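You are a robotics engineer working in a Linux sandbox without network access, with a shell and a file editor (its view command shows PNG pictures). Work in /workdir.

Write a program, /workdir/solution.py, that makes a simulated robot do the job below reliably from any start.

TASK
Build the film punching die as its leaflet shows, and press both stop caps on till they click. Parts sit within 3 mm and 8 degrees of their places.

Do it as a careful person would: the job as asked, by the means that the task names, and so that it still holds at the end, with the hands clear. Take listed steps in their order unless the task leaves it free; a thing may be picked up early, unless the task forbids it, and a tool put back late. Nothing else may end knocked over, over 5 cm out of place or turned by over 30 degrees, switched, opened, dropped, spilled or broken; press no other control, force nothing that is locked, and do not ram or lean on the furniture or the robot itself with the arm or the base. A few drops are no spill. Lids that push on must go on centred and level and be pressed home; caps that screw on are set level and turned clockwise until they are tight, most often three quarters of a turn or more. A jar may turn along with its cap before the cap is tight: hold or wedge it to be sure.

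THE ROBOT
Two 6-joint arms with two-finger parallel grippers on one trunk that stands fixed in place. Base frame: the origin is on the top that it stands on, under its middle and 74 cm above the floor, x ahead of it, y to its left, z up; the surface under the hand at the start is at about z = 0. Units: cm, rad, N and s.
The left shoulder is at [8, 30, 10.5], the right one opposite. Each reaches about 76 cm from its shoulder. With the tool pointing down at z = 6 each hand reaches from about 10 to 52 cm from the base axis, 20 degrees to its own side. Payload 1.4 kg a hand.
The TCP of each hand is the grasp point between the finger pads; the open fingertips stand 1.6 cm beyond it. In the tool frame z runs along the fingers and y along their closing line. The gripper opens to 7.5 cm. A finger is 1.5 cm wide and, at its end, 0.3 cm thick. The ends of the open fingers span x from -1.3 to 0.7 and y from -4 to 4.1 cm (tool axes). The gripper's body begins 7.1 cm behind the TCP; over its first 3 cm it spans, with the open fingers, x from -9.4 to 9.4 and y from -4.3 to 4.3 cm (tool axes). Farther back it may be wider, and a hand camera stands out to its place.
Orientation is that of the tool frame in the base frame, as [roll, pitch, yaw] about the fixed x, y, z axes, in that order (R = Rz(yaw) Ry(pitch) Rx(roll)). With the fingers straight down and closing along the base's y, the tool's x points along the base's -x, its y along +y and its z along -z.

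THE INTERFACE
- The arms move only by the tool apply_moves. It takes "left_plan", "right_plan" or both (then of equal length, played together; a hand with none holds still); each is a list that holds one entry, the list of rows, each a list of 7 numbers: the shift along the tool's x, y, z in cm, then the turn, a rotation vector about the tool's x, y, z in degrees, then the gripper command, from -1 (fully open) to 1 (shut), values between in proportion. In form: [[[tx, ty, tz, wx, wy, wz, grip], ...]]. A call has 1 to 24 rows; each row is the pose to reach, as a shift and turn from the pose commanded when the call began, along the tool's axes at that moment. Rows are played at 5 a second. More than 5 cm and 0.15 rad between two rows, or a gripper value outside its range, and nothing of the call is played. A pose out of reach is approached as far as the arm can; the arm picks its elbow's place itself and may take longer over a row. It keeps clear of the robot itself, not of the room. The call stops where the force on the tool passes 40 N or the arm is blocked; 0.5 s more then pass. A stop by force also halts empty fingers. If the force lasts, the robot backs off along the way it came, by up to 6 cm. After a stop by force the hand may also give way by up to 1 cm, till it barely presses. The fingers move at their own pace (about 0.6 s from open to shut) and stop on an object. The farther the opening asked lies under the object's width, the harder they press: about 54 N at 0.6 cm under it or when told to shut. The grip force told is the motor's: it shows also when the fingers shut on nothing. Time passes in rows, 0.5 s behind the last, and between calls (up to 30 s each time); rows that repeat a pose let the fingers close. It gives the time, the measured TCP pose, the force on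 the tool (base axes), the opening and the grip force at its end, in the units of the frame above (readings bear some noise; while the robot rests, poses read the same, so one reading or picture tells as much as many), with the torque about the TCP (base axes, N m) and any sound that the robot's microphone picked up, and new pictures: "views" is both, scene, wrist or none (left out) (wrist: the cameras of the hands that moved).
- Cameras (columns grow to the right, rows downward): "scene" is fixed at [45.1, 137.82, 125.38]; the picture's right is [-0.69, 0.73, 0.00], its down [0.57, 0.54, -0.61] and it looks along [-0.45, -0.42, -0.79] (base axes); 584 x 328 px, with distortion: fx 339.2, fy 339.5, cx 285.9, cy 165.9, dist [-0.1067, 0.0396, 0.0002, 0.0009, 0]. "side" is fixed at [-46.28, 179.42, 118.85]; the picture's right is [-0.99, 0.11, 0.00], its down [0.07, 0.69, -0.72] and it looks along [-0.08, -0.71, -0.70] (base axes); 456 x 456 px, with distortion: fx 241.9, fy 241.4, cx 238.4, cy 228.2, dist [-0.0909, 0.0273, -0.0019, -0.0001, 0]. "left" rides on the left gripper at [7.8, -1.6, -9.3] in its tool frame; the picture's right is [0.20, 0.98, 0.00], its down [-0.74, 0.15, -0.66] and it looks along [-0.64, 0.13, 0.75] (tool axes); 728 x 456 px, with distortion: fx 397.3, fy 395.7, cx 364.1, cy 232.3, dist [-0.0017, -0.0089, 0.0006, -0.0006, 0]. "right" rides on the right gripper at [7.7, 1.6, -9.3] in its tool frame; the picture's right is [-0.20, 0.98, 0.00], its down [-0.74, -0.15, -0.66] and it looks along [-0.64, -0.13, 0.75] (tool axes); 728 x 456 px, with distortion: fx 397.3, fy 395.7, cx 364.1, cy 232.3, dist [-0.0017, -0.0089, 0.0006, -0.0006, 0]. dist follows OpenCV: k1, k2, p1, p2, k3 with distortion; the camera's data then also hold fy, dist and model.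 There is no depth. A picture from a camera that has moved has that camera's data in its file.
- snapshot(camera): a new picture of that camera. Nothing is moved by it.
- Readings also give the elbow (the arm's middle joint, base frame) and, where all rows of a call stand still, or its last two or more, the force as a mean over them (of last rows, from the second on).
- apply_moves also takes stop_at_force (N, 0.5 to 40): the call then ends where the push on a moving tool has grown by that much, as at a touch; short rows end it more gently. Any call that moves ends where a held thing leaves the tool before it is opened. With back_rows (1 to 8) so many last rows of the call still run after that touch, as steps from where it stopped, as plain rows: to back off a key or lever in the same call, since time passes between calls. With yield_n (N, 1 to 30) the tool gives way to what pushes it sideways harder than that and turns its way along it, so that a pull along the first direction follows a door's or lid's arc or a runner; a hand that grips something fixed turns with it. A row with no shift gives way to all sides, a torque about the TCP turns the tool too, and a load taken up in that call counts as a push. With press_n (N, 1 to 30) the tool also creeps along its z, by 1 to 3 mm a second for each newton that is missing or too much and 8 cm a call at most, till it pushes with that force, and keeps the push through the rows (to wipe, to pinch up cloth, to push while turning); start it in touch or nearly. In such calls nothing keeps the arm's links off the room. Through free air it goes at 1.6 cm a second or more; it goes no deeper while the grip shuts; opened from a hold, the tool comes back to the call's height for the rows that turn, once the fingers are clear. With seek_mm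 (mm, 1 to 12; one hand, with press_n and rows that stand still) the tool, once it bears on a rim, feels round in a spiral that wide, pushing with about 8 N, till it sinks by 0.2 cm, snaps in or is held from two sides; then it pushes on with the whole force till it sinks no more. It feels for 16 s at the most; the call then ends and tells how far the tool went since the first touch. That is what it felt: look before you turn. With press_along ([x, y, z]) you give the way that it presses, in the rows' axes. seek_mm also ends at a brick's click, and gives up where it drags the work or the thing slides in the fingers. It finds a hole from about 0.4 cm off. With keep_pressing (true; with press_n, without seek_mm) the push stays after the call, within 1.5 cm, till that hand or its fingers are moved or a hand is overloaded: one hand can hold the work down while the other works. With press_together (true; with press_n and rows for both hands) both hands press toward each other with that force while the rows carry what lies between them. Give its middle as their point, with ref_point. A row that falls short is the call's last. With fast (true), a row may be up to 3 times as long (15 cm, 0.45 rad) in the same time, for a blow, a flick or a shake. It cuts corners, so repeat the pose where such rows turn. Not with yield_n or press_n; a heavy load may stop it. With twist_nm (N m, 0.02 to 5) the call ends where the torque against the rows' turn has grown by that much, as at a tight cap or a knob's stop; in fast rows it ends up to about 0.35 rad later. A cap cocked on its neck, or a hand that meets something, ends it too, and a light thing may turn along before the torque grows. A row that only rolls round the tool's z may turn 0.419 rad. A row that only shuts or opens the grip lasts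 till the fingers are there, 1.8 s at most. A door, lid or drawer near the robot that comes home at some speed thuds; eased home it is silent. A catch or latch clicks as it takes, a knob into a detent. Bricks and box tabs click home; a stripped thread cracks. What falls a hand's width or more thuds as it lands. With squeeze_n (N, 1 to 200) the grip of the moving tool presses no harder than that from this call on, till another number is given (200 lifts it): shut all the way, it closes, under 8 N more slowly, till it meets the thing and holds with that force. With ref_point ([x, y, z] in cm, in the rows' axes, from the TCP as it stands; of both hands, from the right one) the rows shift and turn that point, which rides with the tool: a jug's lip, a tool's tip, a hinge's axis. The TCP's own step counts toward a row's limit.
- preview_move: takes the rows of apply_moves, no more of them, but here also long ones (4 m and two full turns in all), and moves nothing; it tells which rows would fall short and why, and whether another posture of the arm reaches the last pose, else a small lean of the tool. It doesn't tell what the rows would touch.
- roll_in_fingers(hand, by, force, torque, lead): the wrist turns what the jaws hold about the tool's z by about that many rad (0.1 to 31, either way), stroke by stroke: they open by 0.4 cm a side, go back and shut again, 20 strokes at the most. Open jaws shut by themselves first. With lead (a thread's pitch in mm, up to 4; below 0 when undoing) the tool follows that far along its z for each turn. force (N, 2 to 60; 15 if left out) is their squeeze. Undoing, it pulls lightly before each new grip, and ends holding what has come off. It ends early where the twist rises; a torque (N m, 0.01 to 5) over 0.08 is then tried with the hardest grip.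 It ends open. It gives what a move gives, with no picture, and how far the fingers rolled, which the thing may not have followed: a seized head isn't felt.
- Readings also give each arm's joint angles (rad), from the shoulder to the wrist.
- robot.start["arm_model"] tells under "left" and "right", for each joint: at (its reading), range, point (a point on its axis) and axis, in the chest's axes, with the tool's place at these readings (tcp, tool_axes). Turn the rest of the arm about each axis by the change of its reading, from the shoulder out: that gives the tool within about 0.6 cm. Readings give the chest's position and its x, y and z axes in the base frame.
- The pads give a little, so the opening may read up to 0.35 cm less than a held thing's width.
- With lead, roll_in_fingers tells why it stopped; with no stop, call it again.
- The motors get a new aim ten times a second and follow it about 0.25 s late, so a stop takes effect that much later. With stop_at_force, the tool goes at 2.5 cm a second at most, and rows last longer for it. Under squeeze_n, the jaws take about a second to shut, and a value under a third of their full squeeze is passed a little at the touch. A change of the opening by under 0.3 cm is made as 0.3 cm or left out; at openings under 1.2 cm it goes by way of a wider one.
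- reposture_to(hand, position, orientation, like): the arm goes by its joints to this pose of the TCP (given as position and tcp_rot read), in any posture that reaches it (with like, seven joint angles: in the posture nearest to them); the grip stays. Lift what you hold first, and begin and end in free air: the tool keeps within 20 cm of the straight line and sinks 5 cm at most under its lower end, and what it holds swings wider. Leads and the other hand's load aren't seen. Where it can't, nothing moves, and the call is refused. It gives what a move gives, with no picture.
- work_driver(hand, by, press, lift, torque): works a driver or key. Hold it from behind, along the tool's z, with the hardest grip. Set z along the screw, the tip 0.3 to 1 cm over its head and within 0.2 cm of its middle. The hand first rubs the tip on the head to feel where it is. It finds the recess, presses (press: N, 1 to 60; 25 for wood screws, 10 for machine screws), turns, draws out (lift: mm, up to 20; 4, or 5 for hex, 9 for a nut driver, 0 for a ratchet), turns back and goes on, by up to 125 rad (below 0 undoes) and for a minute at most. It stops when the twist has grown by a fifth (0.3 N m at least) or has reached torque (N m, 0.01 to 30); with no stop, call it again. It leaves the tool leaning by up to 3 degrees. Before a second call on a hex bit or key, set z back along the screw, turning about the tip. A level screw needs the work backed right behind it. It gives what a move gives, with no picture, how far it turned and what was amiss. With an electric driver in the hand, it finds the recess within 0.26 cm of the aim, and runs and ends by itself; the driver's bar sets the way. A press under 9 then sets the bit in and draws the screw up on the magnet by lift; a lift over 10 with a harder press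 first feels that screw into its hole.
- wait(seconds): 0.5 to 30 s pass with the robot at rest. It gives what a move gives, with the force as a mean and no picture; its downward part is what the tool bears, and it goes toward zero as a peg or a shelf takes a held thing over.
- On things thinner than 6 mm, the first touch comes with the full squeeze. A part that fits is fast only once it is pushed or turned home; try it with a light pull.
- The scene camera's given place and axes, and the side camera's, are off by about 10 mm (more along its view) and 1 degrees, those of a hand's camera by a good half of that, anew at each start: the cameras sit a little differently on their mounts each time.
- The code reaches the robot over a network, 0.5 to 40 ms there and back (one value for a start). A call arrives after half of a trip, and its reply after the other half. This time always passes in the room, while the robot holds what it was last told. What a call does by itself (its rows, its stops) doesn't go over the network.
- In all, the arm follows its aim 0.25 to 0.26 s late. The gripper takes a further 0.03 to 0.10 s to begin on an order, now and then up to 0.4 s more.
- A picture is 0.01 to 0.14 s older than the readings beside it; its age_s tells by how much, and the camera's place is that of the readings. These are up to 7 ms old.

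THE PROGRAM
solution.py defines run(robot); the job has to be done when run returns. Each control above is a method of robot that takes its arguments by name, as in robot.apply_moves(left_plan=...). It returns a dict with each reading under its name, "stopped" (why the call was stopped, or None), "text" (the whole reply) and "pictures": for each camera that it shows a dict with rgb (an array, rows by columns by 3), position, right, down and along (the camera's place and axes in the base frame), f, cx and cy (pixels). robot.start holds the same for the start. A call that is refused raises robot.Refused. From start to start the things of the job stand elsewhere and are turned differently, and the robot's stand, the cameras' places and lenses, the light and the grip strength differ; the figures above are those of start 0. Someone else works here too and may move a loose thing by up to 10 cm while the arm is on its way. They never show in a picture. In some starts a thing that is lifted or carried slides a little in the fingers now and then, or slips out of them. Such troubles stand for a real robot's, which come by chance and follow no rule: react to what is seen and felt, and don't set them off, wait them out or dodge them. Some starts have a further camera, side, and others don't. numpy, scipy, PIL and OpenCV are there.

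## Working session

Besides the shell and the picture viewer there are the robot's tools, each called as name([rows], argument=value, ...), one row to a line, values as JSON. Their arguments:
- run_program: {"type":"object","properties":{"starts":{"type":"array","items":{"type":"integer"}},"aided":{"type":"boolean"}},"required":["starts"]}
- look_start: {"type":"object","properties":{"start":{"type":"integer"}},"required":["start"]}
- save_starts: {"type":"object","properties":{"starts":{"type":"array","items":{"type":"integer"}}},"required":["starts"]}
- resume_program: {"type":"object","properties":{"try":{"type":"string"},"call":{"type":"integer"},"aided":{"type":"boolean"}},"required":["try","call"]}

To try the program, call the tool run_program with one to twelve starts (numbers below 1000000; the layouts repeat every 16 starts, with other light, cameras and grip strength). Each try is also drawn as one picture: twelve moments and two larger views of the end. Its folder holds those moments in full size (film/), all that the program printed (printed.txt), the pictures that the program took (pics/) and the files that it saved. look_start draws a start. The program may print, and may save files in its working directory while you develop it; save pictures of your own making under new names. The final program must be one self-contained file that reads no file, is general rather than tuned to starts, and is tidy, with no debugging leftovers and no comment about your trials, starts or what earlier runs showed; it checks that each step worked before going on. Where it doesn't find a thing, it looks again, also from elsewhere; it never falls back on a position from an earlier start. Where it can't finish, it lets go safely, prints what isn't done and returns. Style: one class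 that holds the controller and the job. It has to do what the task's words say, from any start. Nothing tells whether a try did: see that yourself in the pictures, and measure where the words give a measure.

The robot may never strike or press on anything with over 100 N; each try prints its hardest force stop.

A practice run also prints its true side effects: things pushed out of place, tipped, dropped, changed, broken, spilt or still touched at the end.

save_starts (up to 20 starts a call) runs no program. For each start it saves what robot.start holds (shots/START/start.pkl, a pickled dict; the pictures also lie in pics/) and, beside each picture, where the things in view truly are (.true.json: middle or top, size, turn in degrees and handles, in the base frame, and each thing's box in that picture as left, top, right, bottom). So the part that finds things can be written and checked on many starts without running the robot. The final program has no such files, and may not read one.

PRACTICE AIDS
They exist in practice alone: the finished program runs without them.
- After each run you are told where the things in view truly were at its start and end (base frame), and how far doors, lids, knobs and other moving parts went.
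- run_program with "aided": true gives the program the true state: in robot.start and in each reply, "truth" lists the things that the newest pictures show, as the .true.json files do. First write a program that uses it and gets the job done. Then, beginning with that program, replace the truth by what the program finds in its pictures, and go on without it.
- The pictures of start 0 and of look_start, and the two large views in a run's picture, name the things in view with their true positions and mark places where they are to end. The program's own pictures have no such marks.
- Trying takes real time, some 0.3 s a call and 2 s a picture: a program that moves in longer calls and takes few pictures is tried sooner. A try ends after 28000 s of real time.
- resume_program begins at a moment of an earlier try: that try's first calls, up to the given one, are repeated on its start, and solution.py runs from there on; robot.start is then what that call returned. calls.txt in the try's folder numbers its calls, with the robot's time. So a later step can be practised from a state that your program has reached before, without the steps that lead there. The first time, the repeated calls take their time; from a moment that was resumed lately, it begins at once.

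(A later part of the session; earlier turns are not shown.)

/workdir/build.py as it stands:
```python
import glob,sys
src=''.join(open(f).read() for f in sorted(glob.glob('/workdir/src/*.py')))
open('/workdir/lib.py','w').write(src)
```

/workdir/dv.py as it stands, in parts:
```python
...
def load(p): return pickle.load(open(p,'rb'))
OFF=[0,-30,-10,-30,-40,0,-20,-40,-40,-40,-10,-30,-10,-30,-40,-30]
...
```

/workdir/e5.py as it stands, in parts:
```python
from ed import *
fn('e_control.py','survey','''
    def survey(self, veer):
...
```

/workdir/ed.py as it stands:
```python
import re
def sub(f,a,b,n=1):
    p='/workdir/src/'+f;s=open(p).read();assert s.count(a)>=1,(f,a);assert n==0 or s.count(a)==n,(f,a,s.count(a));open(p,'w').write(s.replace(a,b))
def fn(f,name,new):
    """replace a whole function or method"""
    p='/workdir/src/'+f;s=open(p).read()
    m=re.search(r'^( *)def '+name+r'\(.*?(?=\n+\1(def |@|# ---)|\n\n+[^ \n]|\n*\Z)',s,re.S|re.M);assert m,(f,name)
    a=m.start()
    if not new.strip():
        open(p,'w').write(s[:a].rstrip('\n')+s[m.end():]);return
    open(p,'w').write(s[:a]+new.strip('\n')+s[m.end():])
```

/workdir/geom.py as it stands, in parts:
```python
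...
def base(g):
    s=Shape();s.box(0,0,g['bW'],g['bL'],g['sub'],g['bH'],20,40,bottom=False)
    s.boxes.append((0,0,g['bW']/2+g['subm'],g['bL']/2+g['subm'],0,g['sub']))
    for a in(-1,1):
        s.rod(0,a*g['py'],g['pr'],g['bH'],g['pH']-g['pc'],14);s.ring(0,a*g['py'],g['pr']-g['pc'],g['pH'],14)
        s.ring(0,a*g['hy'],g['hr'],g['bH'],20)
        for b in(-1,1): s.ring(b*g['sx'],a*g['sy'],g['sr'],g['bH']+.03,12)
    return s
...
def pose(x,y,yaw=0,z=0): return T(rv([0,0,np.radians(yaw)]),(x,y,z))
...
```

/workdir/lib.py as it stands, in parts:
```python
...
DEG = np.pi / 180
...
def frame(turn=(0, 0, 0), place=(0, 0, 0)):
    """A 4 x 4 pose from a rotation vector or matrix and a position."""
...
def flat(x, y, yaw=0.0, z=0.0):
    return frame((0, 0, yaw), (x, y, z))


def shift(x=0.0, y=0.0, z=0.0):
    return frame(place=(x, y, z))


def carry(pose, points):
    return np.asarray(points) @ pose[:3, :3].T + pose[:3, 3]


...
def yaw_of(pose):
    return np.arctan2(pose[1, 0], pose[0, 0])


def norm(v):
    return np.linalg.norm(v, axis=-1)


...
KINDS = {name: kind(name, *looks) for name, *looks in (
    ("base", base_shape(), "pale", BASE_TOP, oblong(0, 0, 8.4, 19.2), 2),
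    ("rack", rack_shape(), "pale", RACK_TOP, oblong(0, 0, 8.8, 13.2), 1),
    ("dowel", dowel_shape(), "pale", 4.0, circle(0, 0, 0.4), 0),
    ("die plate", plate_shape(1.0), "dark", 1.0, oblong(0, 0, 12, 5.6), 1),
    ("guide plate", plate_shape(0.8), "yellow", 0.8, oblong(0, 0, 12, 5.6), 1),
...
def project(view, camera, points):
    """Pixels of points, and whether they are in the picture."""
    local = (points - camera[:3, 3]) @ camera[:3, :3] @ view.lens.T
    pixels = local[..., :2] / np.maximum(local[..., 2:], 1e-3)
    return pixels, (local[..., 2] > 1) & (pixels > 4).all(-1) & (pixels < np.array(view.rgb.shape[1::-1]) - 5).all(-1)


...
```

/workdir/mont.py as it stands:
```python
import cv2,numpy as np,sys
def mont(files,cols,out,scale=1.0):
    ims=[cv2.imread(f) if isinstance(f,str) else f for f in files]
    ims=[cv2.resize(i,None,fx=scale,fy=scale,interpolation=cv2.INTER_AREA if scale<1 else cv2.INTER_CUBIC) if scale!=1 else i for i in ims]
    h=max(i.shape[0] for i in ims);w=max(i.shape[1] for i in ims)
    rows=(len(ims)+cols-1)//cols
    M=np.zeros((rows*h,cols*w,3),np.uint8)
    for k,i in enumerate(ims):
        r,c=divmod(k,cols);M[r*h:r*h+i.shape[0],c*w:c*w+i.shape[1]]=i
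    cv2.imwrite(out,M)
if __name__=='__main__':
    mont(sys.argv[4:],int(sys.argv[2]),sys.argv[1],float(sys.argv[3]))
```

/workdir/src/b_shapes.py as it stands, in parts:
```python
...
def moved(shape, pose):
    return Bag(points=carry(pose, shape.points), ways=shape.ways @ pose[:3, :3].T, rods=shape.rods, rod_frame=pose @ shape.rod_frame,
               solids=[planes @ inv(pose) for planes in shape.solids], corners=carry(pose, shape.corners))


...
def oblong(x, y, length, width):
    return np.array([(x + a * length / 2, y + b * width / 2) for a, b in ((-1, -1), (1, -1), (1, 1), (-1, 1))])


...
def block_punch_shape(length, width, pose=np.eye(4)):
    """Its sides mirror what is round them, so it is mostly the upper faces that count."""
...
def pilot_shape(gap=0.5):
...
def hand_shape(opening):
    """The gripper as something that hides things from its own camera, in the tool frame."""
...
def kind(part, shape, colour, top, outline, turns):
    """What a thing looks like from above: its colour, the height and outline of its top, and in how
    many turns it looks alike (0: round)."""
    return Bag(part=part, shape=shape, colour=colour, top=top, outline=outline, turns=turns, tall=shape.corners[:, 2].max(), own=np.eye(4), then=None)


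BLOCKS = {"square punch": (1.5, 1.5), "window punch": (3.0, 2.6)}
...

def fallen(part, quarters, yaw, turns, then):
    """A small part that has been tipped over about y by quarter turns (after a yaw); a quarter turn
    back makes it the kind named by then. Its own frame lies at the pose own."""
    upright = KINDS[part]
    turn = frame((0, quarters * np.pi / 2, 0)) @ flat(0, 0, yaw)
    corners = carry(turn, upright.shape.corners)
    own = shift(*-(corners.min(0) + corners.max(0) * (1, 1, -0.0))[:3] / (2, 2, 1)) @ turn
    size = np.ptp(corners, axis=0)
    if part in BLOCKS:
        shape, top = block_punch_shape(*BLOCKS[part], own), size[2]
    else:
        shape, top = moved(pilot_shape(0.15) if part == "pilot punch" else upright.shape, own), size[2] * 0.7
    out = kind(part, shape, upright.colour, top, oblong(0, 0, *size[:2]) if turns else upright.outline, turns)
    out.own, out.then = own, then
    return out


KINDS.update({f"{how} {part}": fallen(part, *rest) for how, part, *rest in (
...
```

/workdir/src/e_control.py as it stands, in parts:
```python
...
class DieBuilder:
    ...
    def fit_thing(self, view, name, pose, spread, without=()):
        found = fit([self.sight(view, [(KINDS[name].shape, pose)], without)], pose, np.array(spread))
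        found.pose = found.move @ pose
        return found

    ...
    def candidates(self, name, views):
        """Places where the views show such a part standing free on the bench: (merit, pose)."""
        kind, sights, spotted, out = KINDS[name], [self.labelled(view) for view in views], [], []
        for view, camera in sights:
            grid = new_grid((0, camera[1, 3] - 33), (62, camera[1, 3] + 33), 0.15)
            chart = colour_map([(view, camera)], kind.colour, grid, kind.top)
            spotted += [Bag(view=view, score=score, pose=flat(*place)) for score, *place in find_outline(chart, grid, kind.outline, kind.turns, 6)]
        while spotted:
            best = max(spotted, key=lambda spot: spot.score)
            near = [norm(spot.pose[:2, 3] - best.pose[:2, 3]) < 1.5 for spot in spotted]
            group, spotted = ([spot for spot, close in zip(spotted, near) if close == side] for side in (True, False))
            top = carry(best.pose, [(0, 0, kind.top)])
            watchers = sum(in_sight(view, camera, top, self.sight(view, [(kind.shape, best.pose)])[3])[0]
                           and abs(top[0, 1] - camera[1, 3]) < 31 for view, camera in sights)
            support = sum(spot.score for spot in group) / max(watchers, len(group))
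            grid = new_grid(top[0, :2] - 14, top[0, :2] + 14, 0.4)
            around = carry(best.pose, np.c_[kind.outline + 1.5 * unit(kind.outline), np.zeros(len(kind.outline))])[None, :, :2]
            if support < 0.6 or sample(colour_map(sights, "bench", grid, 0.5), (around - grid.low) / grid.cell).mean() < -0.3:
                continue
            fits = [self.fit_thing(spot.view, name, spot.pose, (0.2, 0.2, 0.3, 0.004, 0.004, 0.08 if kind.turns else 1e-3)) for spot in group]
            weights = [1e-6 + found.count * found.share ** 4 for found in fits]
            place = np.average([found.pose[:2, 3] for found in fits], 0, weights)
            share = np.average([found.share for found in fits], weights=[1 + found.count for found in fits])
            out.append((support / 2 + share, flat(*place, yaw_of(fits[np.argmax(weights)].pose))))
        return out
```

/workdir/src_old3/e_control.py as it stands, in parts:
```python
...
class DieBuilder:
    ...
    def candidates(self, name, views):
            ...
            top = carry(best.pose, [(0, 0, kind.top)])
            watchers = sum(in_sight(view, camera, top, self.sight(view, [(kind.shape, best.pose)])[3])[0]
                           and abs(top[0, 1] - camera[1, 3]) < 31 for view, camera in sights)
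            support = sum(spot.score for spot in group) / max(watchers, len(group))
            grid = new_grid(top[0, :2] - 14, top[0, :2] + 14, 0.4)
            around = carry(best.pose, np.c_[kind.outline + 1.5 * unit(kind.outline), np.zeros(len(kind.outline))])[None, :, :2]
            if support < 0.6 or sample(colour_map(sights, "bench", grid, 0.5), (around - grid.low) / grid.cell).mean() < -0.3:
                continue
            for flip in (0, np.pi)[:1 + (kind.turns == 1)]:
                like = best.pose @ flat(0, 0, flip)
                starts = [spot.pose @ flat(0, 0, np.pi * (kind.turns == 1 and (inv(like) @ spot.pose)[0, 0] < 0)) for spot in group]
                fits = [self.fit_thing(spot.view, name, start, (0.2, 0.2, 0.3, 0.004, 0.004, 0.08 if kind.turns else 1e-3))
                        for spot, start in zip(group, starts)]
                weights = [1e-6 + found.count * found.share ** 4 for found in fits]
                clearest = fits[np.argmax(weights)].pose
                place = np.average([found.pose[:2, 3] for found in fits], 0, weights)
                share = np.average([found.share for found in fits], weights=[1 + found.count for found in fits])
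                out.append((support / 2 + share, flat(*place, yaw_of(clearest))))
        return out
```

View /workdir/v/a.png

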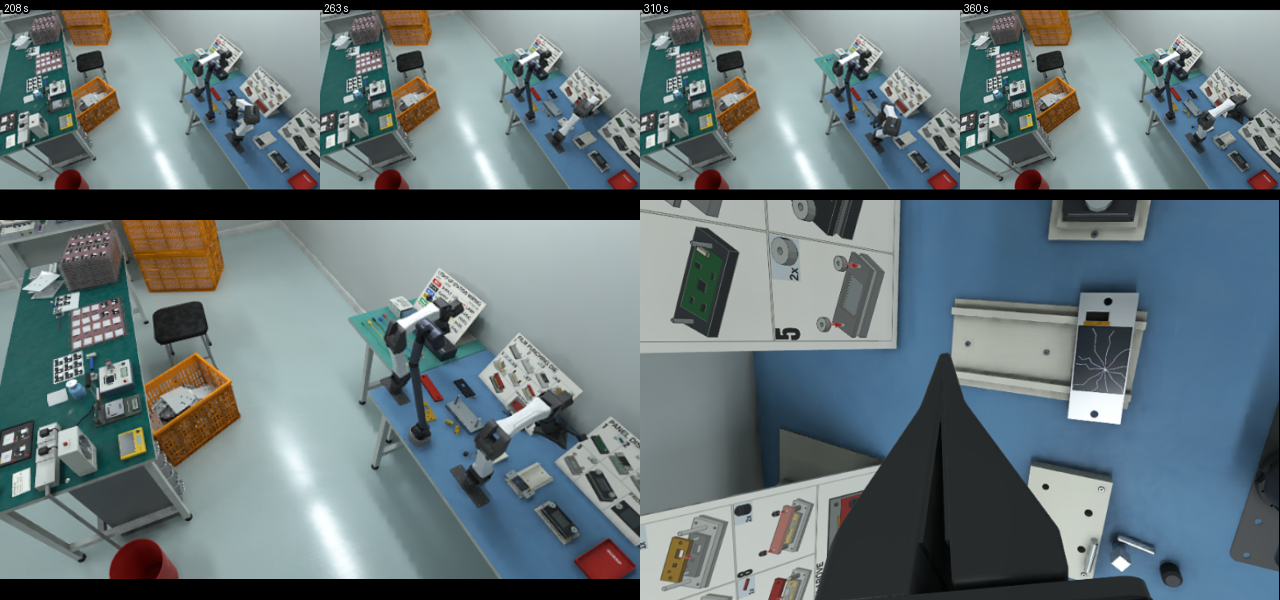

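```bash
cd /workdir; cat > dd.py <<'E'
from dv import *
import pickle
SM={'steel dowel':'dowel','black stop cap':'cap','yellow die spring':'spring'}
def drops(pat='026*'):
    for d in sorted(glob.glob('/workdir/runs/'+pat)):
        n,B=pickle.load(open(d+'/ck_drop.pkl','rb'))
        if not B.seen: continue
        for t in B.things: t.kind=KINDS[t.name]
        for v in B.views+[c[1] for c in B.close]:
            v.rgb=v.rgb.astype('f4');v.riders=[(hand_shape(v.opening),np.eye(4))]
        B.start=int(d.split('start')[-1]);B.toB=B.base.pose@inv(flat(27.5,40.5+OFF[B.start%16]))
        for t in B.seen:
            t['part']=p=SM.get(t['name'],t['name']);t['at']=carry(B.toB,t['centre'])
            t['kind']=p if t['tilt']<20 else 'upturned '+p if t['tilt']>160 else ('edgewise ' if p=='window punch' and t['centre'][2]>1.4 else 'lying ')+p
        yield B
E
cat > t9.py <<'E'
from dd import *
ims=[]
for B in drops():
    for t,v in B.close:
        p=project(v,v.camera,t['at'][None])[0][0].astype(int);im=np.pad(v.rgb[...,::-1].clip(0,255).astype('u1'),((80,80),(80,80),(0,0)))
        im=cv2.resize(im[p[1]+15:p[1]+145,p[0]+15:p[0]+145],(200,200),interpolation=2);cv2.putText(im,'%d %s %d'%(B.start,t['kind'][:12],t['yaw']),(2,12),0,.42,(0,255,255),1);ims.append((t['kind'].split()[-2:][::-1],im))
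ims.sort(key=lambda a:a[0]);mont([a[1] for a in ims],8,'v/a.png',1)
E
python3 t9.py
```

```text
Traceback (most recent call last):
  File "/workdir/t9.py", line 3, in <module>
    for B in drops():
             ~~~~~^^
  File "/workdir/dd.py", line 6, in drops
    n,B=pickle.load(open(d+'/ck_drop.pkl','rb'))
        ~~~~~~~~~~~^^^^^^^^^^^^^^^^^^^^^^^^^^^^^
AttributeError: 'DieBuilder' object has no attribute 'w'
```

View /workdir/v/a.png

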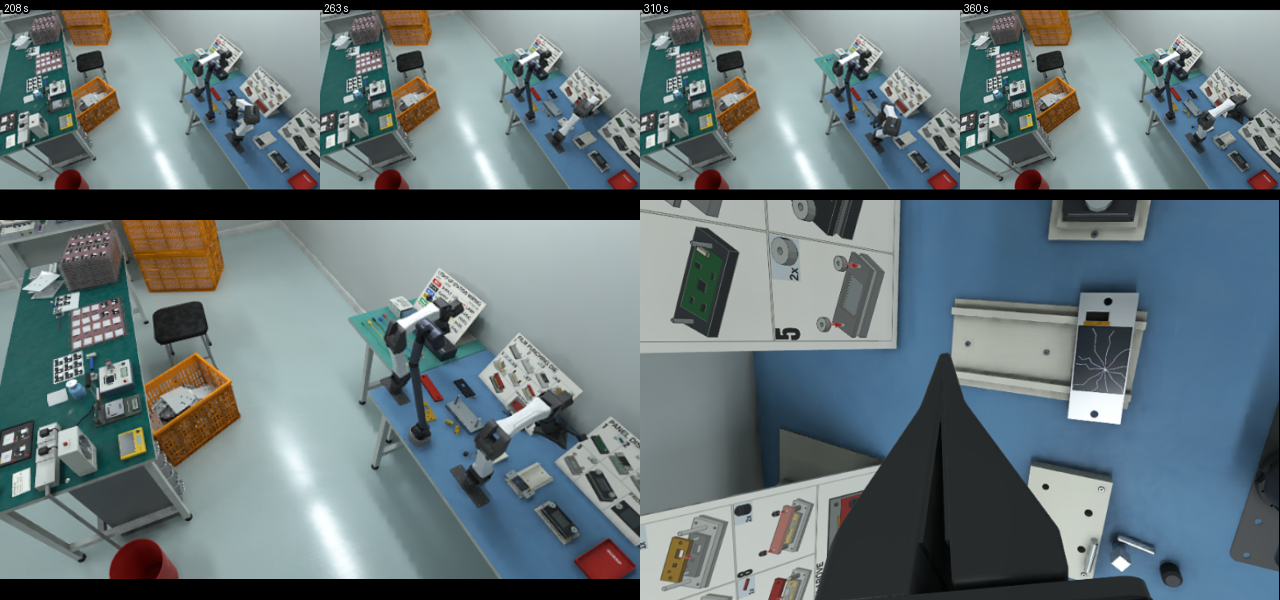

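```bash
cd /workdir; sed -i 's/^SM=/DieBuilder.w=DieBuilder.go_up\nSM=/' dd.py; sed -i "s/        if not B.seen: continue/        if not B.seen: continue\n        B.__dict__.pop('go_up',None)/" dd.py; python3 t9.py
```

```text
(no output)
```

View /workdir/v/a.png

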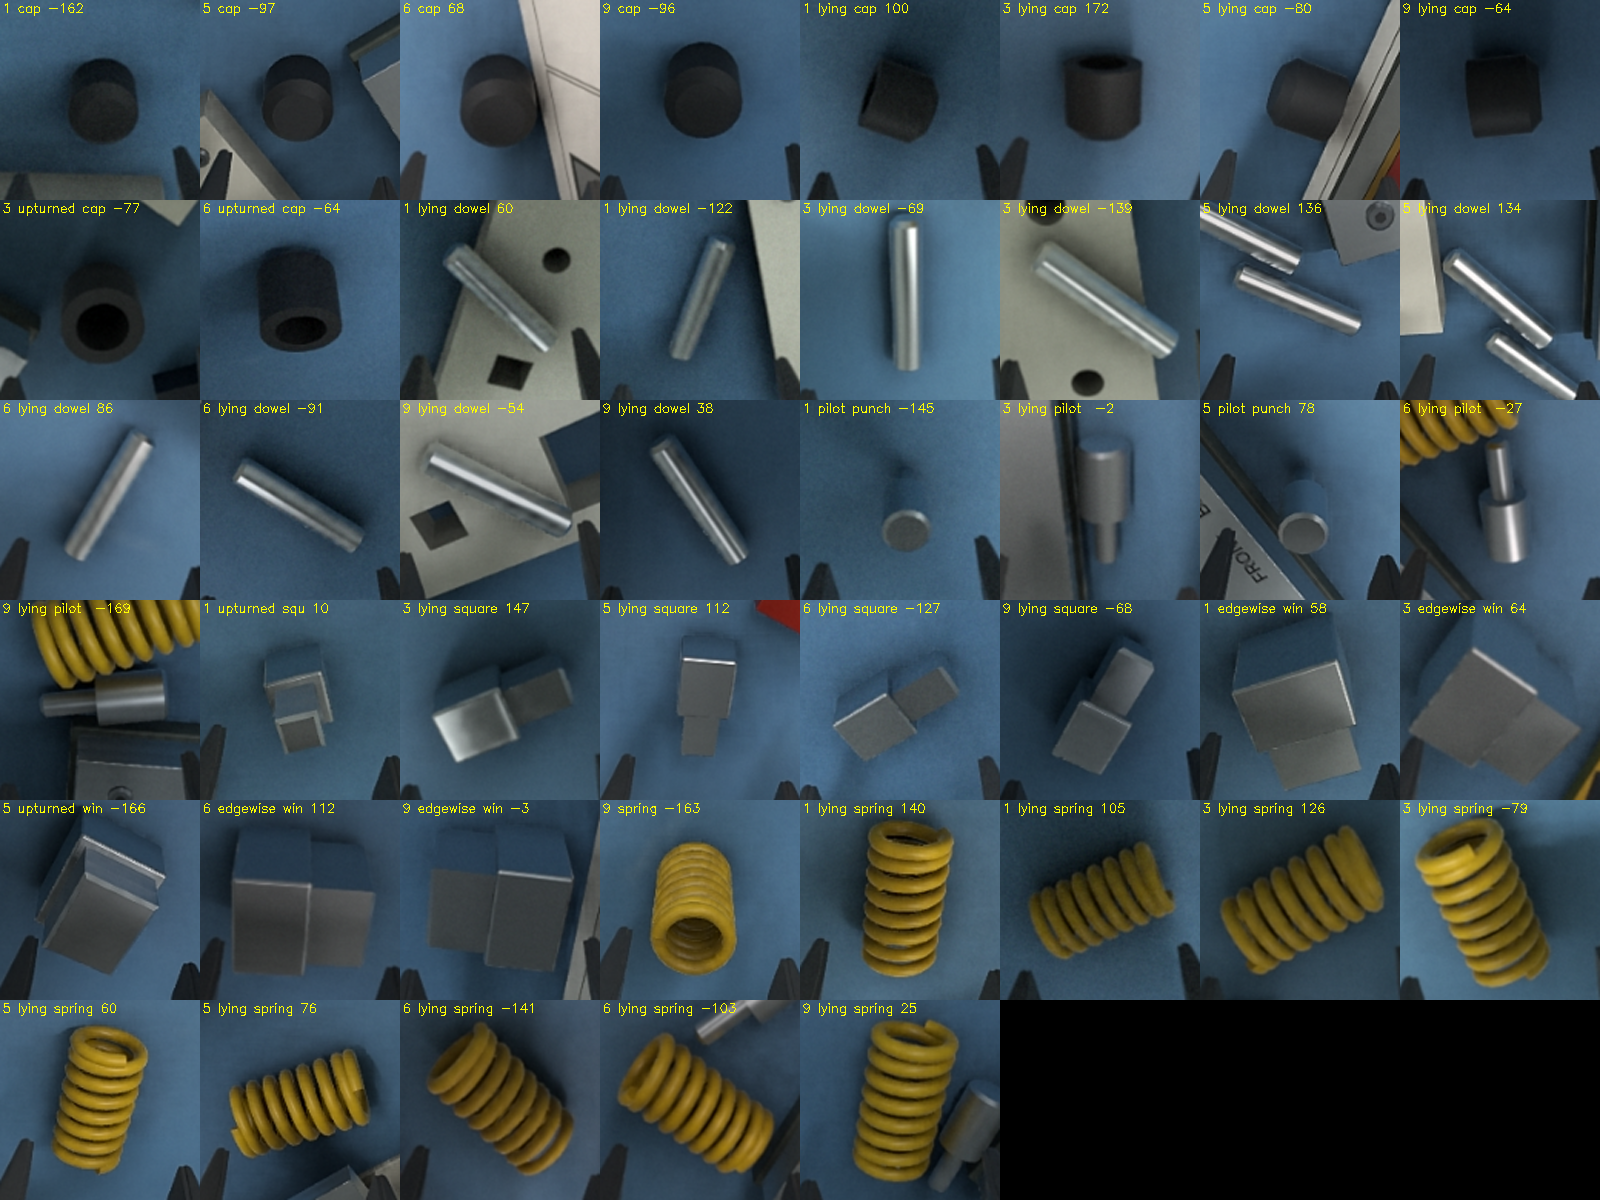

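```bash
cd /workdir; python3 - <<'E'
from ed import *
f='b_shapes.py'
fn(f,'fallen','''
def fallen(part, quarters, yaw, turns, then):
    """A small part that has been yawed and then tipped over about y by quarter turns. One quarter turn
    back makes it the kind named by then. The part's own frame lies at the pose own."""
    upright = KINDS[part]
    width = np.ptp(upright.outline @ flat(0, 0, yaw)[:2, :2].T, axis=0)
    turn = frame((0, quarters * np.pi / 2, 0)) @ flat(0, 0, yaw)
    if quarters == 1:
        own, outline = shift(-upright.tall / 2, 0, width[0] / 2) @ turn, oblong(0, 0, upright.tall, width[1])
        top = width[0] * (1 if upright.turns else 0.7)
    else:
        own, outline, top = shift(z=upright.tall) @ turn, oblong(0, 0, *width) if turns else upright.outline, upright.tall
    shape = block_punch_shape(*BLOCKS[part], own) if part in BLOCKS else moved(pilot_shape(0.15) if part == "pilot punch" else upright.shape, own)
    out = kind(part, shape, upright.colour, top, outline, turns)
    out.own, out.then = own, then
    return out
''')
sub(f,'''    return Bag(part=part, shape=shape, colour=colour, top=top, outline=outline, turns=turns, tall=shape.corners[:, 2].max(), own=np.eye(4), then=None)''',
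'''    tall = max(top, shape.corners[:, 2].max())
    return Bag(part=part, shape=shape, colour=colour, top=top, tall=tall, outline=outline, turns=turns, own=np.eye(4), then=None)''')
f='e_control.py'
sub(f,'''            fits = [self.fit_thing(spot.view, name, spot.pose, (0.2, 0.2, 0.3, 0.004, 0.004, 0.08 if kind.turns else 1e-3)) for spot in group]
            weights = [1e-6 + found.count * found.share ** 4 for found in fits]
            place = np.average([found.pose[:2, 3] for found in fits], 0, weights)
            share = np.average([found.share for found in fits], weights=[1 + found.count for found in fits])
            out.append((support / 2 + share, flat(*place, yaw_of(fits[np.argmax(weights)].pose))))
''','''            for flip in (0, np.pi)[:1 + (kind.turns == 1)]:
                poses = [spot.pose @ flat(0, 0, flip + np.pi * (kind.turns == 1 and spot.pose[:2, 0] @ best.pose[:2, 0] < 0)) for spot in group]
                fits = [self.fit_thing(spot.view, name, pose, (0.2, 0.2, 0.3, 0.004, 0.004, 0.08 if kind.turns else 1e-3)) for spot, pose in zip(group, poses)]
                weights = [1e-6 + found.count * found.share ** 4 for found in fits]
                place = np.average([found.pose[:2, 3] for found in fits], 0, weights)
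                share = np.average([found.share for found in fits], weights=[1 + found.count for found in fits])
                out.append((support / 2 + share, flat(*place, yaw_of(fits[np.argmax(weights)].pose)), support, share))
''')
E
cat > t10.py <<'E'
from dd import *
parts=('dowel','cap','spring','pilot punch','square punch','window punch')
out={}
for B in drops(sys.argv[1]):
    t0=time.time();offers=[]
    for name,k in KINDS.items():
        if k.part in parts and name!='dowel': offers+=[(name,*o) for o in B.candidates(name,B.views)]
    out[B.start]=(B.seen,offers);print(B.start,time.time()-t0,flush=True)
pickle.dump(out,open('offers%s.pkl'%sys.argv[2],'wb'))
E
cat > t11.py <<'E'
from dd import *
O={**load('offers0.pkl'),**load('offers1.pkl')}
ab=lambda n:''.join(w[:2] for w in n.replace(' punch','').split())
for s,(seen,offers) in sorted(O.items()):
    used=set()
    for t in seen:
        near=sorted([i for i,o in enumerate(offers) if norm(o[2][:2,3]-t['at'][:2])<1.8],key=lambda i:-offers[i][1]);used|=set(near)
        own=[i for i in near if KINDS[offers[i][0]].part==t['part']];oth=[i for i in near if i not in own]
        f=lambda i:'%s %.2f(%.2f,%.2f)%d'%(ab(offers[i][0]),offers[i][1],offers[i][3],offers[i][4],yaw_of(offers[i][2])/DEG)
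        print(s,'%-6s %4d z%.1f'%(ab(t['kind']),t['yaw'],t['centre'][2]),'OK ' if own and offers[own[0]][0]==t['kind'] else 'BAD','e%.1f'%norm(offers[own[0]][2][:2,3]-t['at'][:2]) if own else '',' '.join(map(f,own[:3])),'|',' '.join(map(f,oth[:1])))
    print('   false:',' '.join('%s %.2f@%d,%d'%(ab(o[0]),o[1],*o[2][:2,3]) for i,o in sorted(enumerate(offers),key=lambda a:-a[1][1]) if i not in used and o[1]>1.1)[:200])
E
python3 build.py; export OMP_NUM_THREADS=1; (python3 t10.py '026_start[135]' 0 & python3 t10.py '026_start[69]' 1; wait); python3 t11.py
```

```text
1 42.25866889953613
6 45.582589626312256
3 41.18934440612793
9 39.16002631187439
5 54.21571373939514
1 edwi     58 z1.5 OK  e0.3 edwi 1.77(1.67,0.93)-119 wi 1.66(1.61,0.85)60 lywi 1.61(1.51,0.86)-119 | lysq 1.24(1.21,0.64)-120
1 upsq     10 z1.7 BAD e0.1 sq 1.46(1.15,0.88)9 upsq 1.43(1.15,0.86)9 | pi 1.30(1.21,0.69)0
1 lydo     60 z2.0 BAD   | 
1 lysp    140 z1.0 OK  e0.0 lysp 1.57(1.44,0.85)51 sp 1.06(0.78,0.67)0 | 
1 lydo   -122 z0.4 OK  e0.2 lydo 1.33(1.15,0.76)148 | uppi 0.90(0.64,0.59)0
1 lysp    105 z1.0 OK  e0.0 lysp 1.71(1.65,0.89)18 sp 1.13(1.16,0.55)0 | 
1 lyca    100 z1.0 OK  e0.0 lyca 1.41(1.50,0.66)11 lyca 1.39(1.50,0.64)-168 ca 1.23(1.20,0.62)0 | 
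1 ca     -162 z0.9 OK  e0.1 ca 1.50(1.30,0.85)0 lyca 1.44(1.53,0.68)-156 lyca 1.43(1.53,0.67)41 | 
1 pi     -145 z1.7 OK  e0.1 pi 1.59(1.66,0.76)0 uppi 1.37(1.66,0.54)0 | upsq 1.03(0.81,0.62)22
   false: lydo 1.61@24,-2 lydo 1.52@19,7 lypi 1.49@31,-3 lydo 1.44@30,-1 lysq 1.43@25,2 lysq 1.43@23,-3 lypi 1.42@31,-3 lysq 1.41@24,19 lydo 1.41@30,-14 lypi 1.41@30,-2 lysq 1.40@24,-14 lysq 1.39@30,20 lysq 1.3
3 edwi     64 z1.5 OK  e0.1 edwi 1.76(1.75,0.89)-115 lywi 1.58(1.61,0.77)-113 wi 1.51(1.59,0.71)64 | sq 1.09(1.04,0.57)65
3 lypi     -2 z0.7 BAD   | lydo 0.98(0.61,0.67)92
3 lydo    -69 z0.4 OK  e0.2 lydo 1.50(1.44,0.78)21 | 
3 lysp    126 z1.0 OK  e0.2 lysp 1.63(1.63,0.81)36 sp 1.20(1.23,0.59)0 | 
3 lydo   -139 z2.0 BAD   | 
3 lysp    -79 z1.0 OK  e0.1 lysp 1.46(1.45,0.73)12 sp 1.06(1.14,0.48)0 sp 1.00(0.82,0.59)0 | 
3 upca    -77 z0.9 OK  e0.1 upca 1.49(1.27,0.86)0 ca 1.40(1.21,0.80)0 lyca 1.37(1.47,0.63)-26 | 
3 lysq    147 z0.8 OK  e0.1 lysq 1.69(1.54,0.92)58 sq 1.39(1.22,0.78)57 lysq 1.34(1.54,0.57)-120 | lypi 1.50(1.59,0.70)50
3 lyca    172 z1.0 OK  e0.4 lyca 1.49(1.54,0.72)88 lyca 1.43(1.54,0.66)-92 upca 1.17(1.21,0.56)0 | 
   false: lypi 1.57@30,-3 lysq 1.53@30,-14 lysq 1.53@31,-14 lysq 1.51@24,2 lysq 1.50@29,-15 lypi 1.50@30,-15 lysq 1.48@24,-15 lysq 1.48@30,-15 lypi 1.48@31,-4 lydo 1.47@29,-3 lysq 1.46@30,-8 lysq 1.46@30,-8 lyd
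5 upwi   -166 z1.7 OK  e0.1 upwi 1.65(1.55,0.87)103 wi 1.60(1.56,0.82)12 edwi 1.36(1.48,0.62)-165 | lypi 1.05(0.92,0.59)-160
5 lysq    112 z0.8 OK  e0.0 lysq 1.76(1.56,0.97)111 sq 1.50(1.37,0.81)21 lysq 1.48(1.56,0.70)-65 | lypi 1.61(1.64,0.79)115
5 lydo    136 z0.4 OK  e0.2 lydo 1.50(1.39,0.81)46 | 
5 lysp     60 z1.0 OK  e0.4 lysp 1.31(0.88,0.87)150 lysp 1.22(0.84,0.80)148 | 
5 lydo    134 z0.4 OK  e0.2 lydo 1.30(1.07,0.77)41 | 
5 lysp     76 z1.0 OK  e0.7 lysp 1.46(1.24,0.84)165 sp 1.30(1.19,0.71)0 | 
5 lyca    -80 z1.0 OK  e0.3 lyca 1.35(1.30,0.70)-83 lyca 1.31(1.30,0.66)89 ca 1.22(1.02,0.71)0 | 
5 ca      -97 z0.9 OK  e0.1 ca 1.31(1.09,0.76)0 upca 1.29(1.10,0.74)0 lyca 1.26(1.28,0.62)171 | 
5 pi       78 z1.7 OK  e0.1 pi 1.66(1.70,0.81)0 uppi 1.44(1.70,0.59)0 | upsq 1.14(1.08,0.60)18
   false: lysq 1.52@24,32 lypi 1.49@29,13 lysq 1.47@30,14 lypi 1.47@29,13 lypi 1.47@23,13 lysq 1.47@24,32 lysq 1.45@23,14 lysq 1.42@23,14 lypi 1.39@30,24 lypi 1.39@29,26 lysq 1.38@25,49 lysq 1.38@25,49 lypi 1.3
6 edwi    112 z1.5 OK  e0.2 edwi 1.70(1.56,0.93)-68 lywi 1.50(1.42,0.79)-70 wi 1.45(1.50,0.70)112 | lysq 1.19(1.18,0.60)-68
6 lysq   -127 z0.8 OK  e0.2 lysq 1.69(1.54,0.92)-127 sq 1.38(1.32,0.72)54 lysq 1.31(1.54,0.54)56 | lypi 1.44(1.55,0.67)-120
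6 lypi    -27 z0.7 OK  e0.2 lypi 1.25(1.08,0.70)64 lypi 1.15(1.08,0.60)-123 pi 1.10(0.99,0.61)0 | lydo 1.27(1.02,0.76)66
6 lydo     86 z0.4 OK  e0.1 lydo 1.43(1.41,0.73)175 | 
6 lysp   -141 z1.0 OK  e0.1 lysp 1.70(1.69,0.85)128 sp 1.16(1.01,0.65)0 | 
6 lydo    -91 z0.4 OK  e0.2 lydo 1.51(1.47,0.77)177 | 
6 lysp   -103 z1.0 OK  e0.1 lysp 1.60(1.54,0.83)165 sp 1.13(0.97,0.64)0 | 
6 ca       68 z0.9 OK  e0.2 ca 1.40(1.19,0.81)0 lyca 1.40(1.41,0.69)41 lyca 1.37(1.41,0.66)-141 | 
6 upca    -64 z0.9 BAD e0.3 ca 1.46(1.23,0.84)0 lyca 1.45(1.33,0.78)72 lyca 1.39(1.33,0.73)-88 | 
   false: lypi 1.51@31,11 lysq 1.50@23,4 lysq 1.50@23,4 lysq 1.47@25,12 lysq 1.42@30,-5 lysq 1.40@30,-5 lysq 1.40@24,28 lydo 1.39@32,-45 lypi 1.38@24,28 lysq 1.38@24,12 lypi 1.37@31,4 lysq 1.36@24,28 lypi 1.36@
9 edwi     -3 z1.5 OK  e0.2 edwi 1.50(1.17,0.92)-3 lywi 1.29(1.02,0.78)-3 edwi 1.27(1.17,0.68)177 | 
9 sp     -163 z1.9 OK  e0.1 sp 1.43(1.24,0.81)0 lysp 0.92(0.65,0.59)42 | 
9 lydo    -54 z2.0 BAD   | 
9 lysp     25 z1.0 OK  e0.1 lysp 1.63(1.50,0.88)113 sp 1.30(1.28,0.66)0 | 
9 ca      -96 z0.9 OK  e0.3 ca 1.71(1.51,0.96)0 upca 1.58(1.52,0.82)0 lyca 1.41(1.49,0.67)-129 | 
9 lyca    -64 z1.0 OK  e0.0 lyca 1.33(1.33,0.67)28 lyca 1.31(1.33,0.65)-154 ca 1.18(1.11,0.63)0 | 
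9 lysq    -68 z0.8 OK  e0.2 lysq 1.68(1.48,0.94)20 sq 1.40(1.27,0.76)17 lysq 1.32(1.48,0.58)-157 | lypi 1.52(1.55,0.75)23
9 lypi   -169 z0.7 BAD   | lydo 1.03(0.67,0.69)98
9 lydo     38 z0.4 OK  e0.2 lydo 1.46(1.48,0.72)125 | 
   false: lysq 1.51@24,-8 lydo 1.50@22,17 lysq 1.49@24,-8 lysq 1.49@30,-7 lysq 1.49@30,-7 lysq 1.49@24,8 lydo 1.48@28,-13 lypi 1.48@29,-25 lypi 1.48@29,-15 lydo 1.48@30,-15 lysq 1.47@31,9 lysq 1.46@29,-8 lysq 1
```

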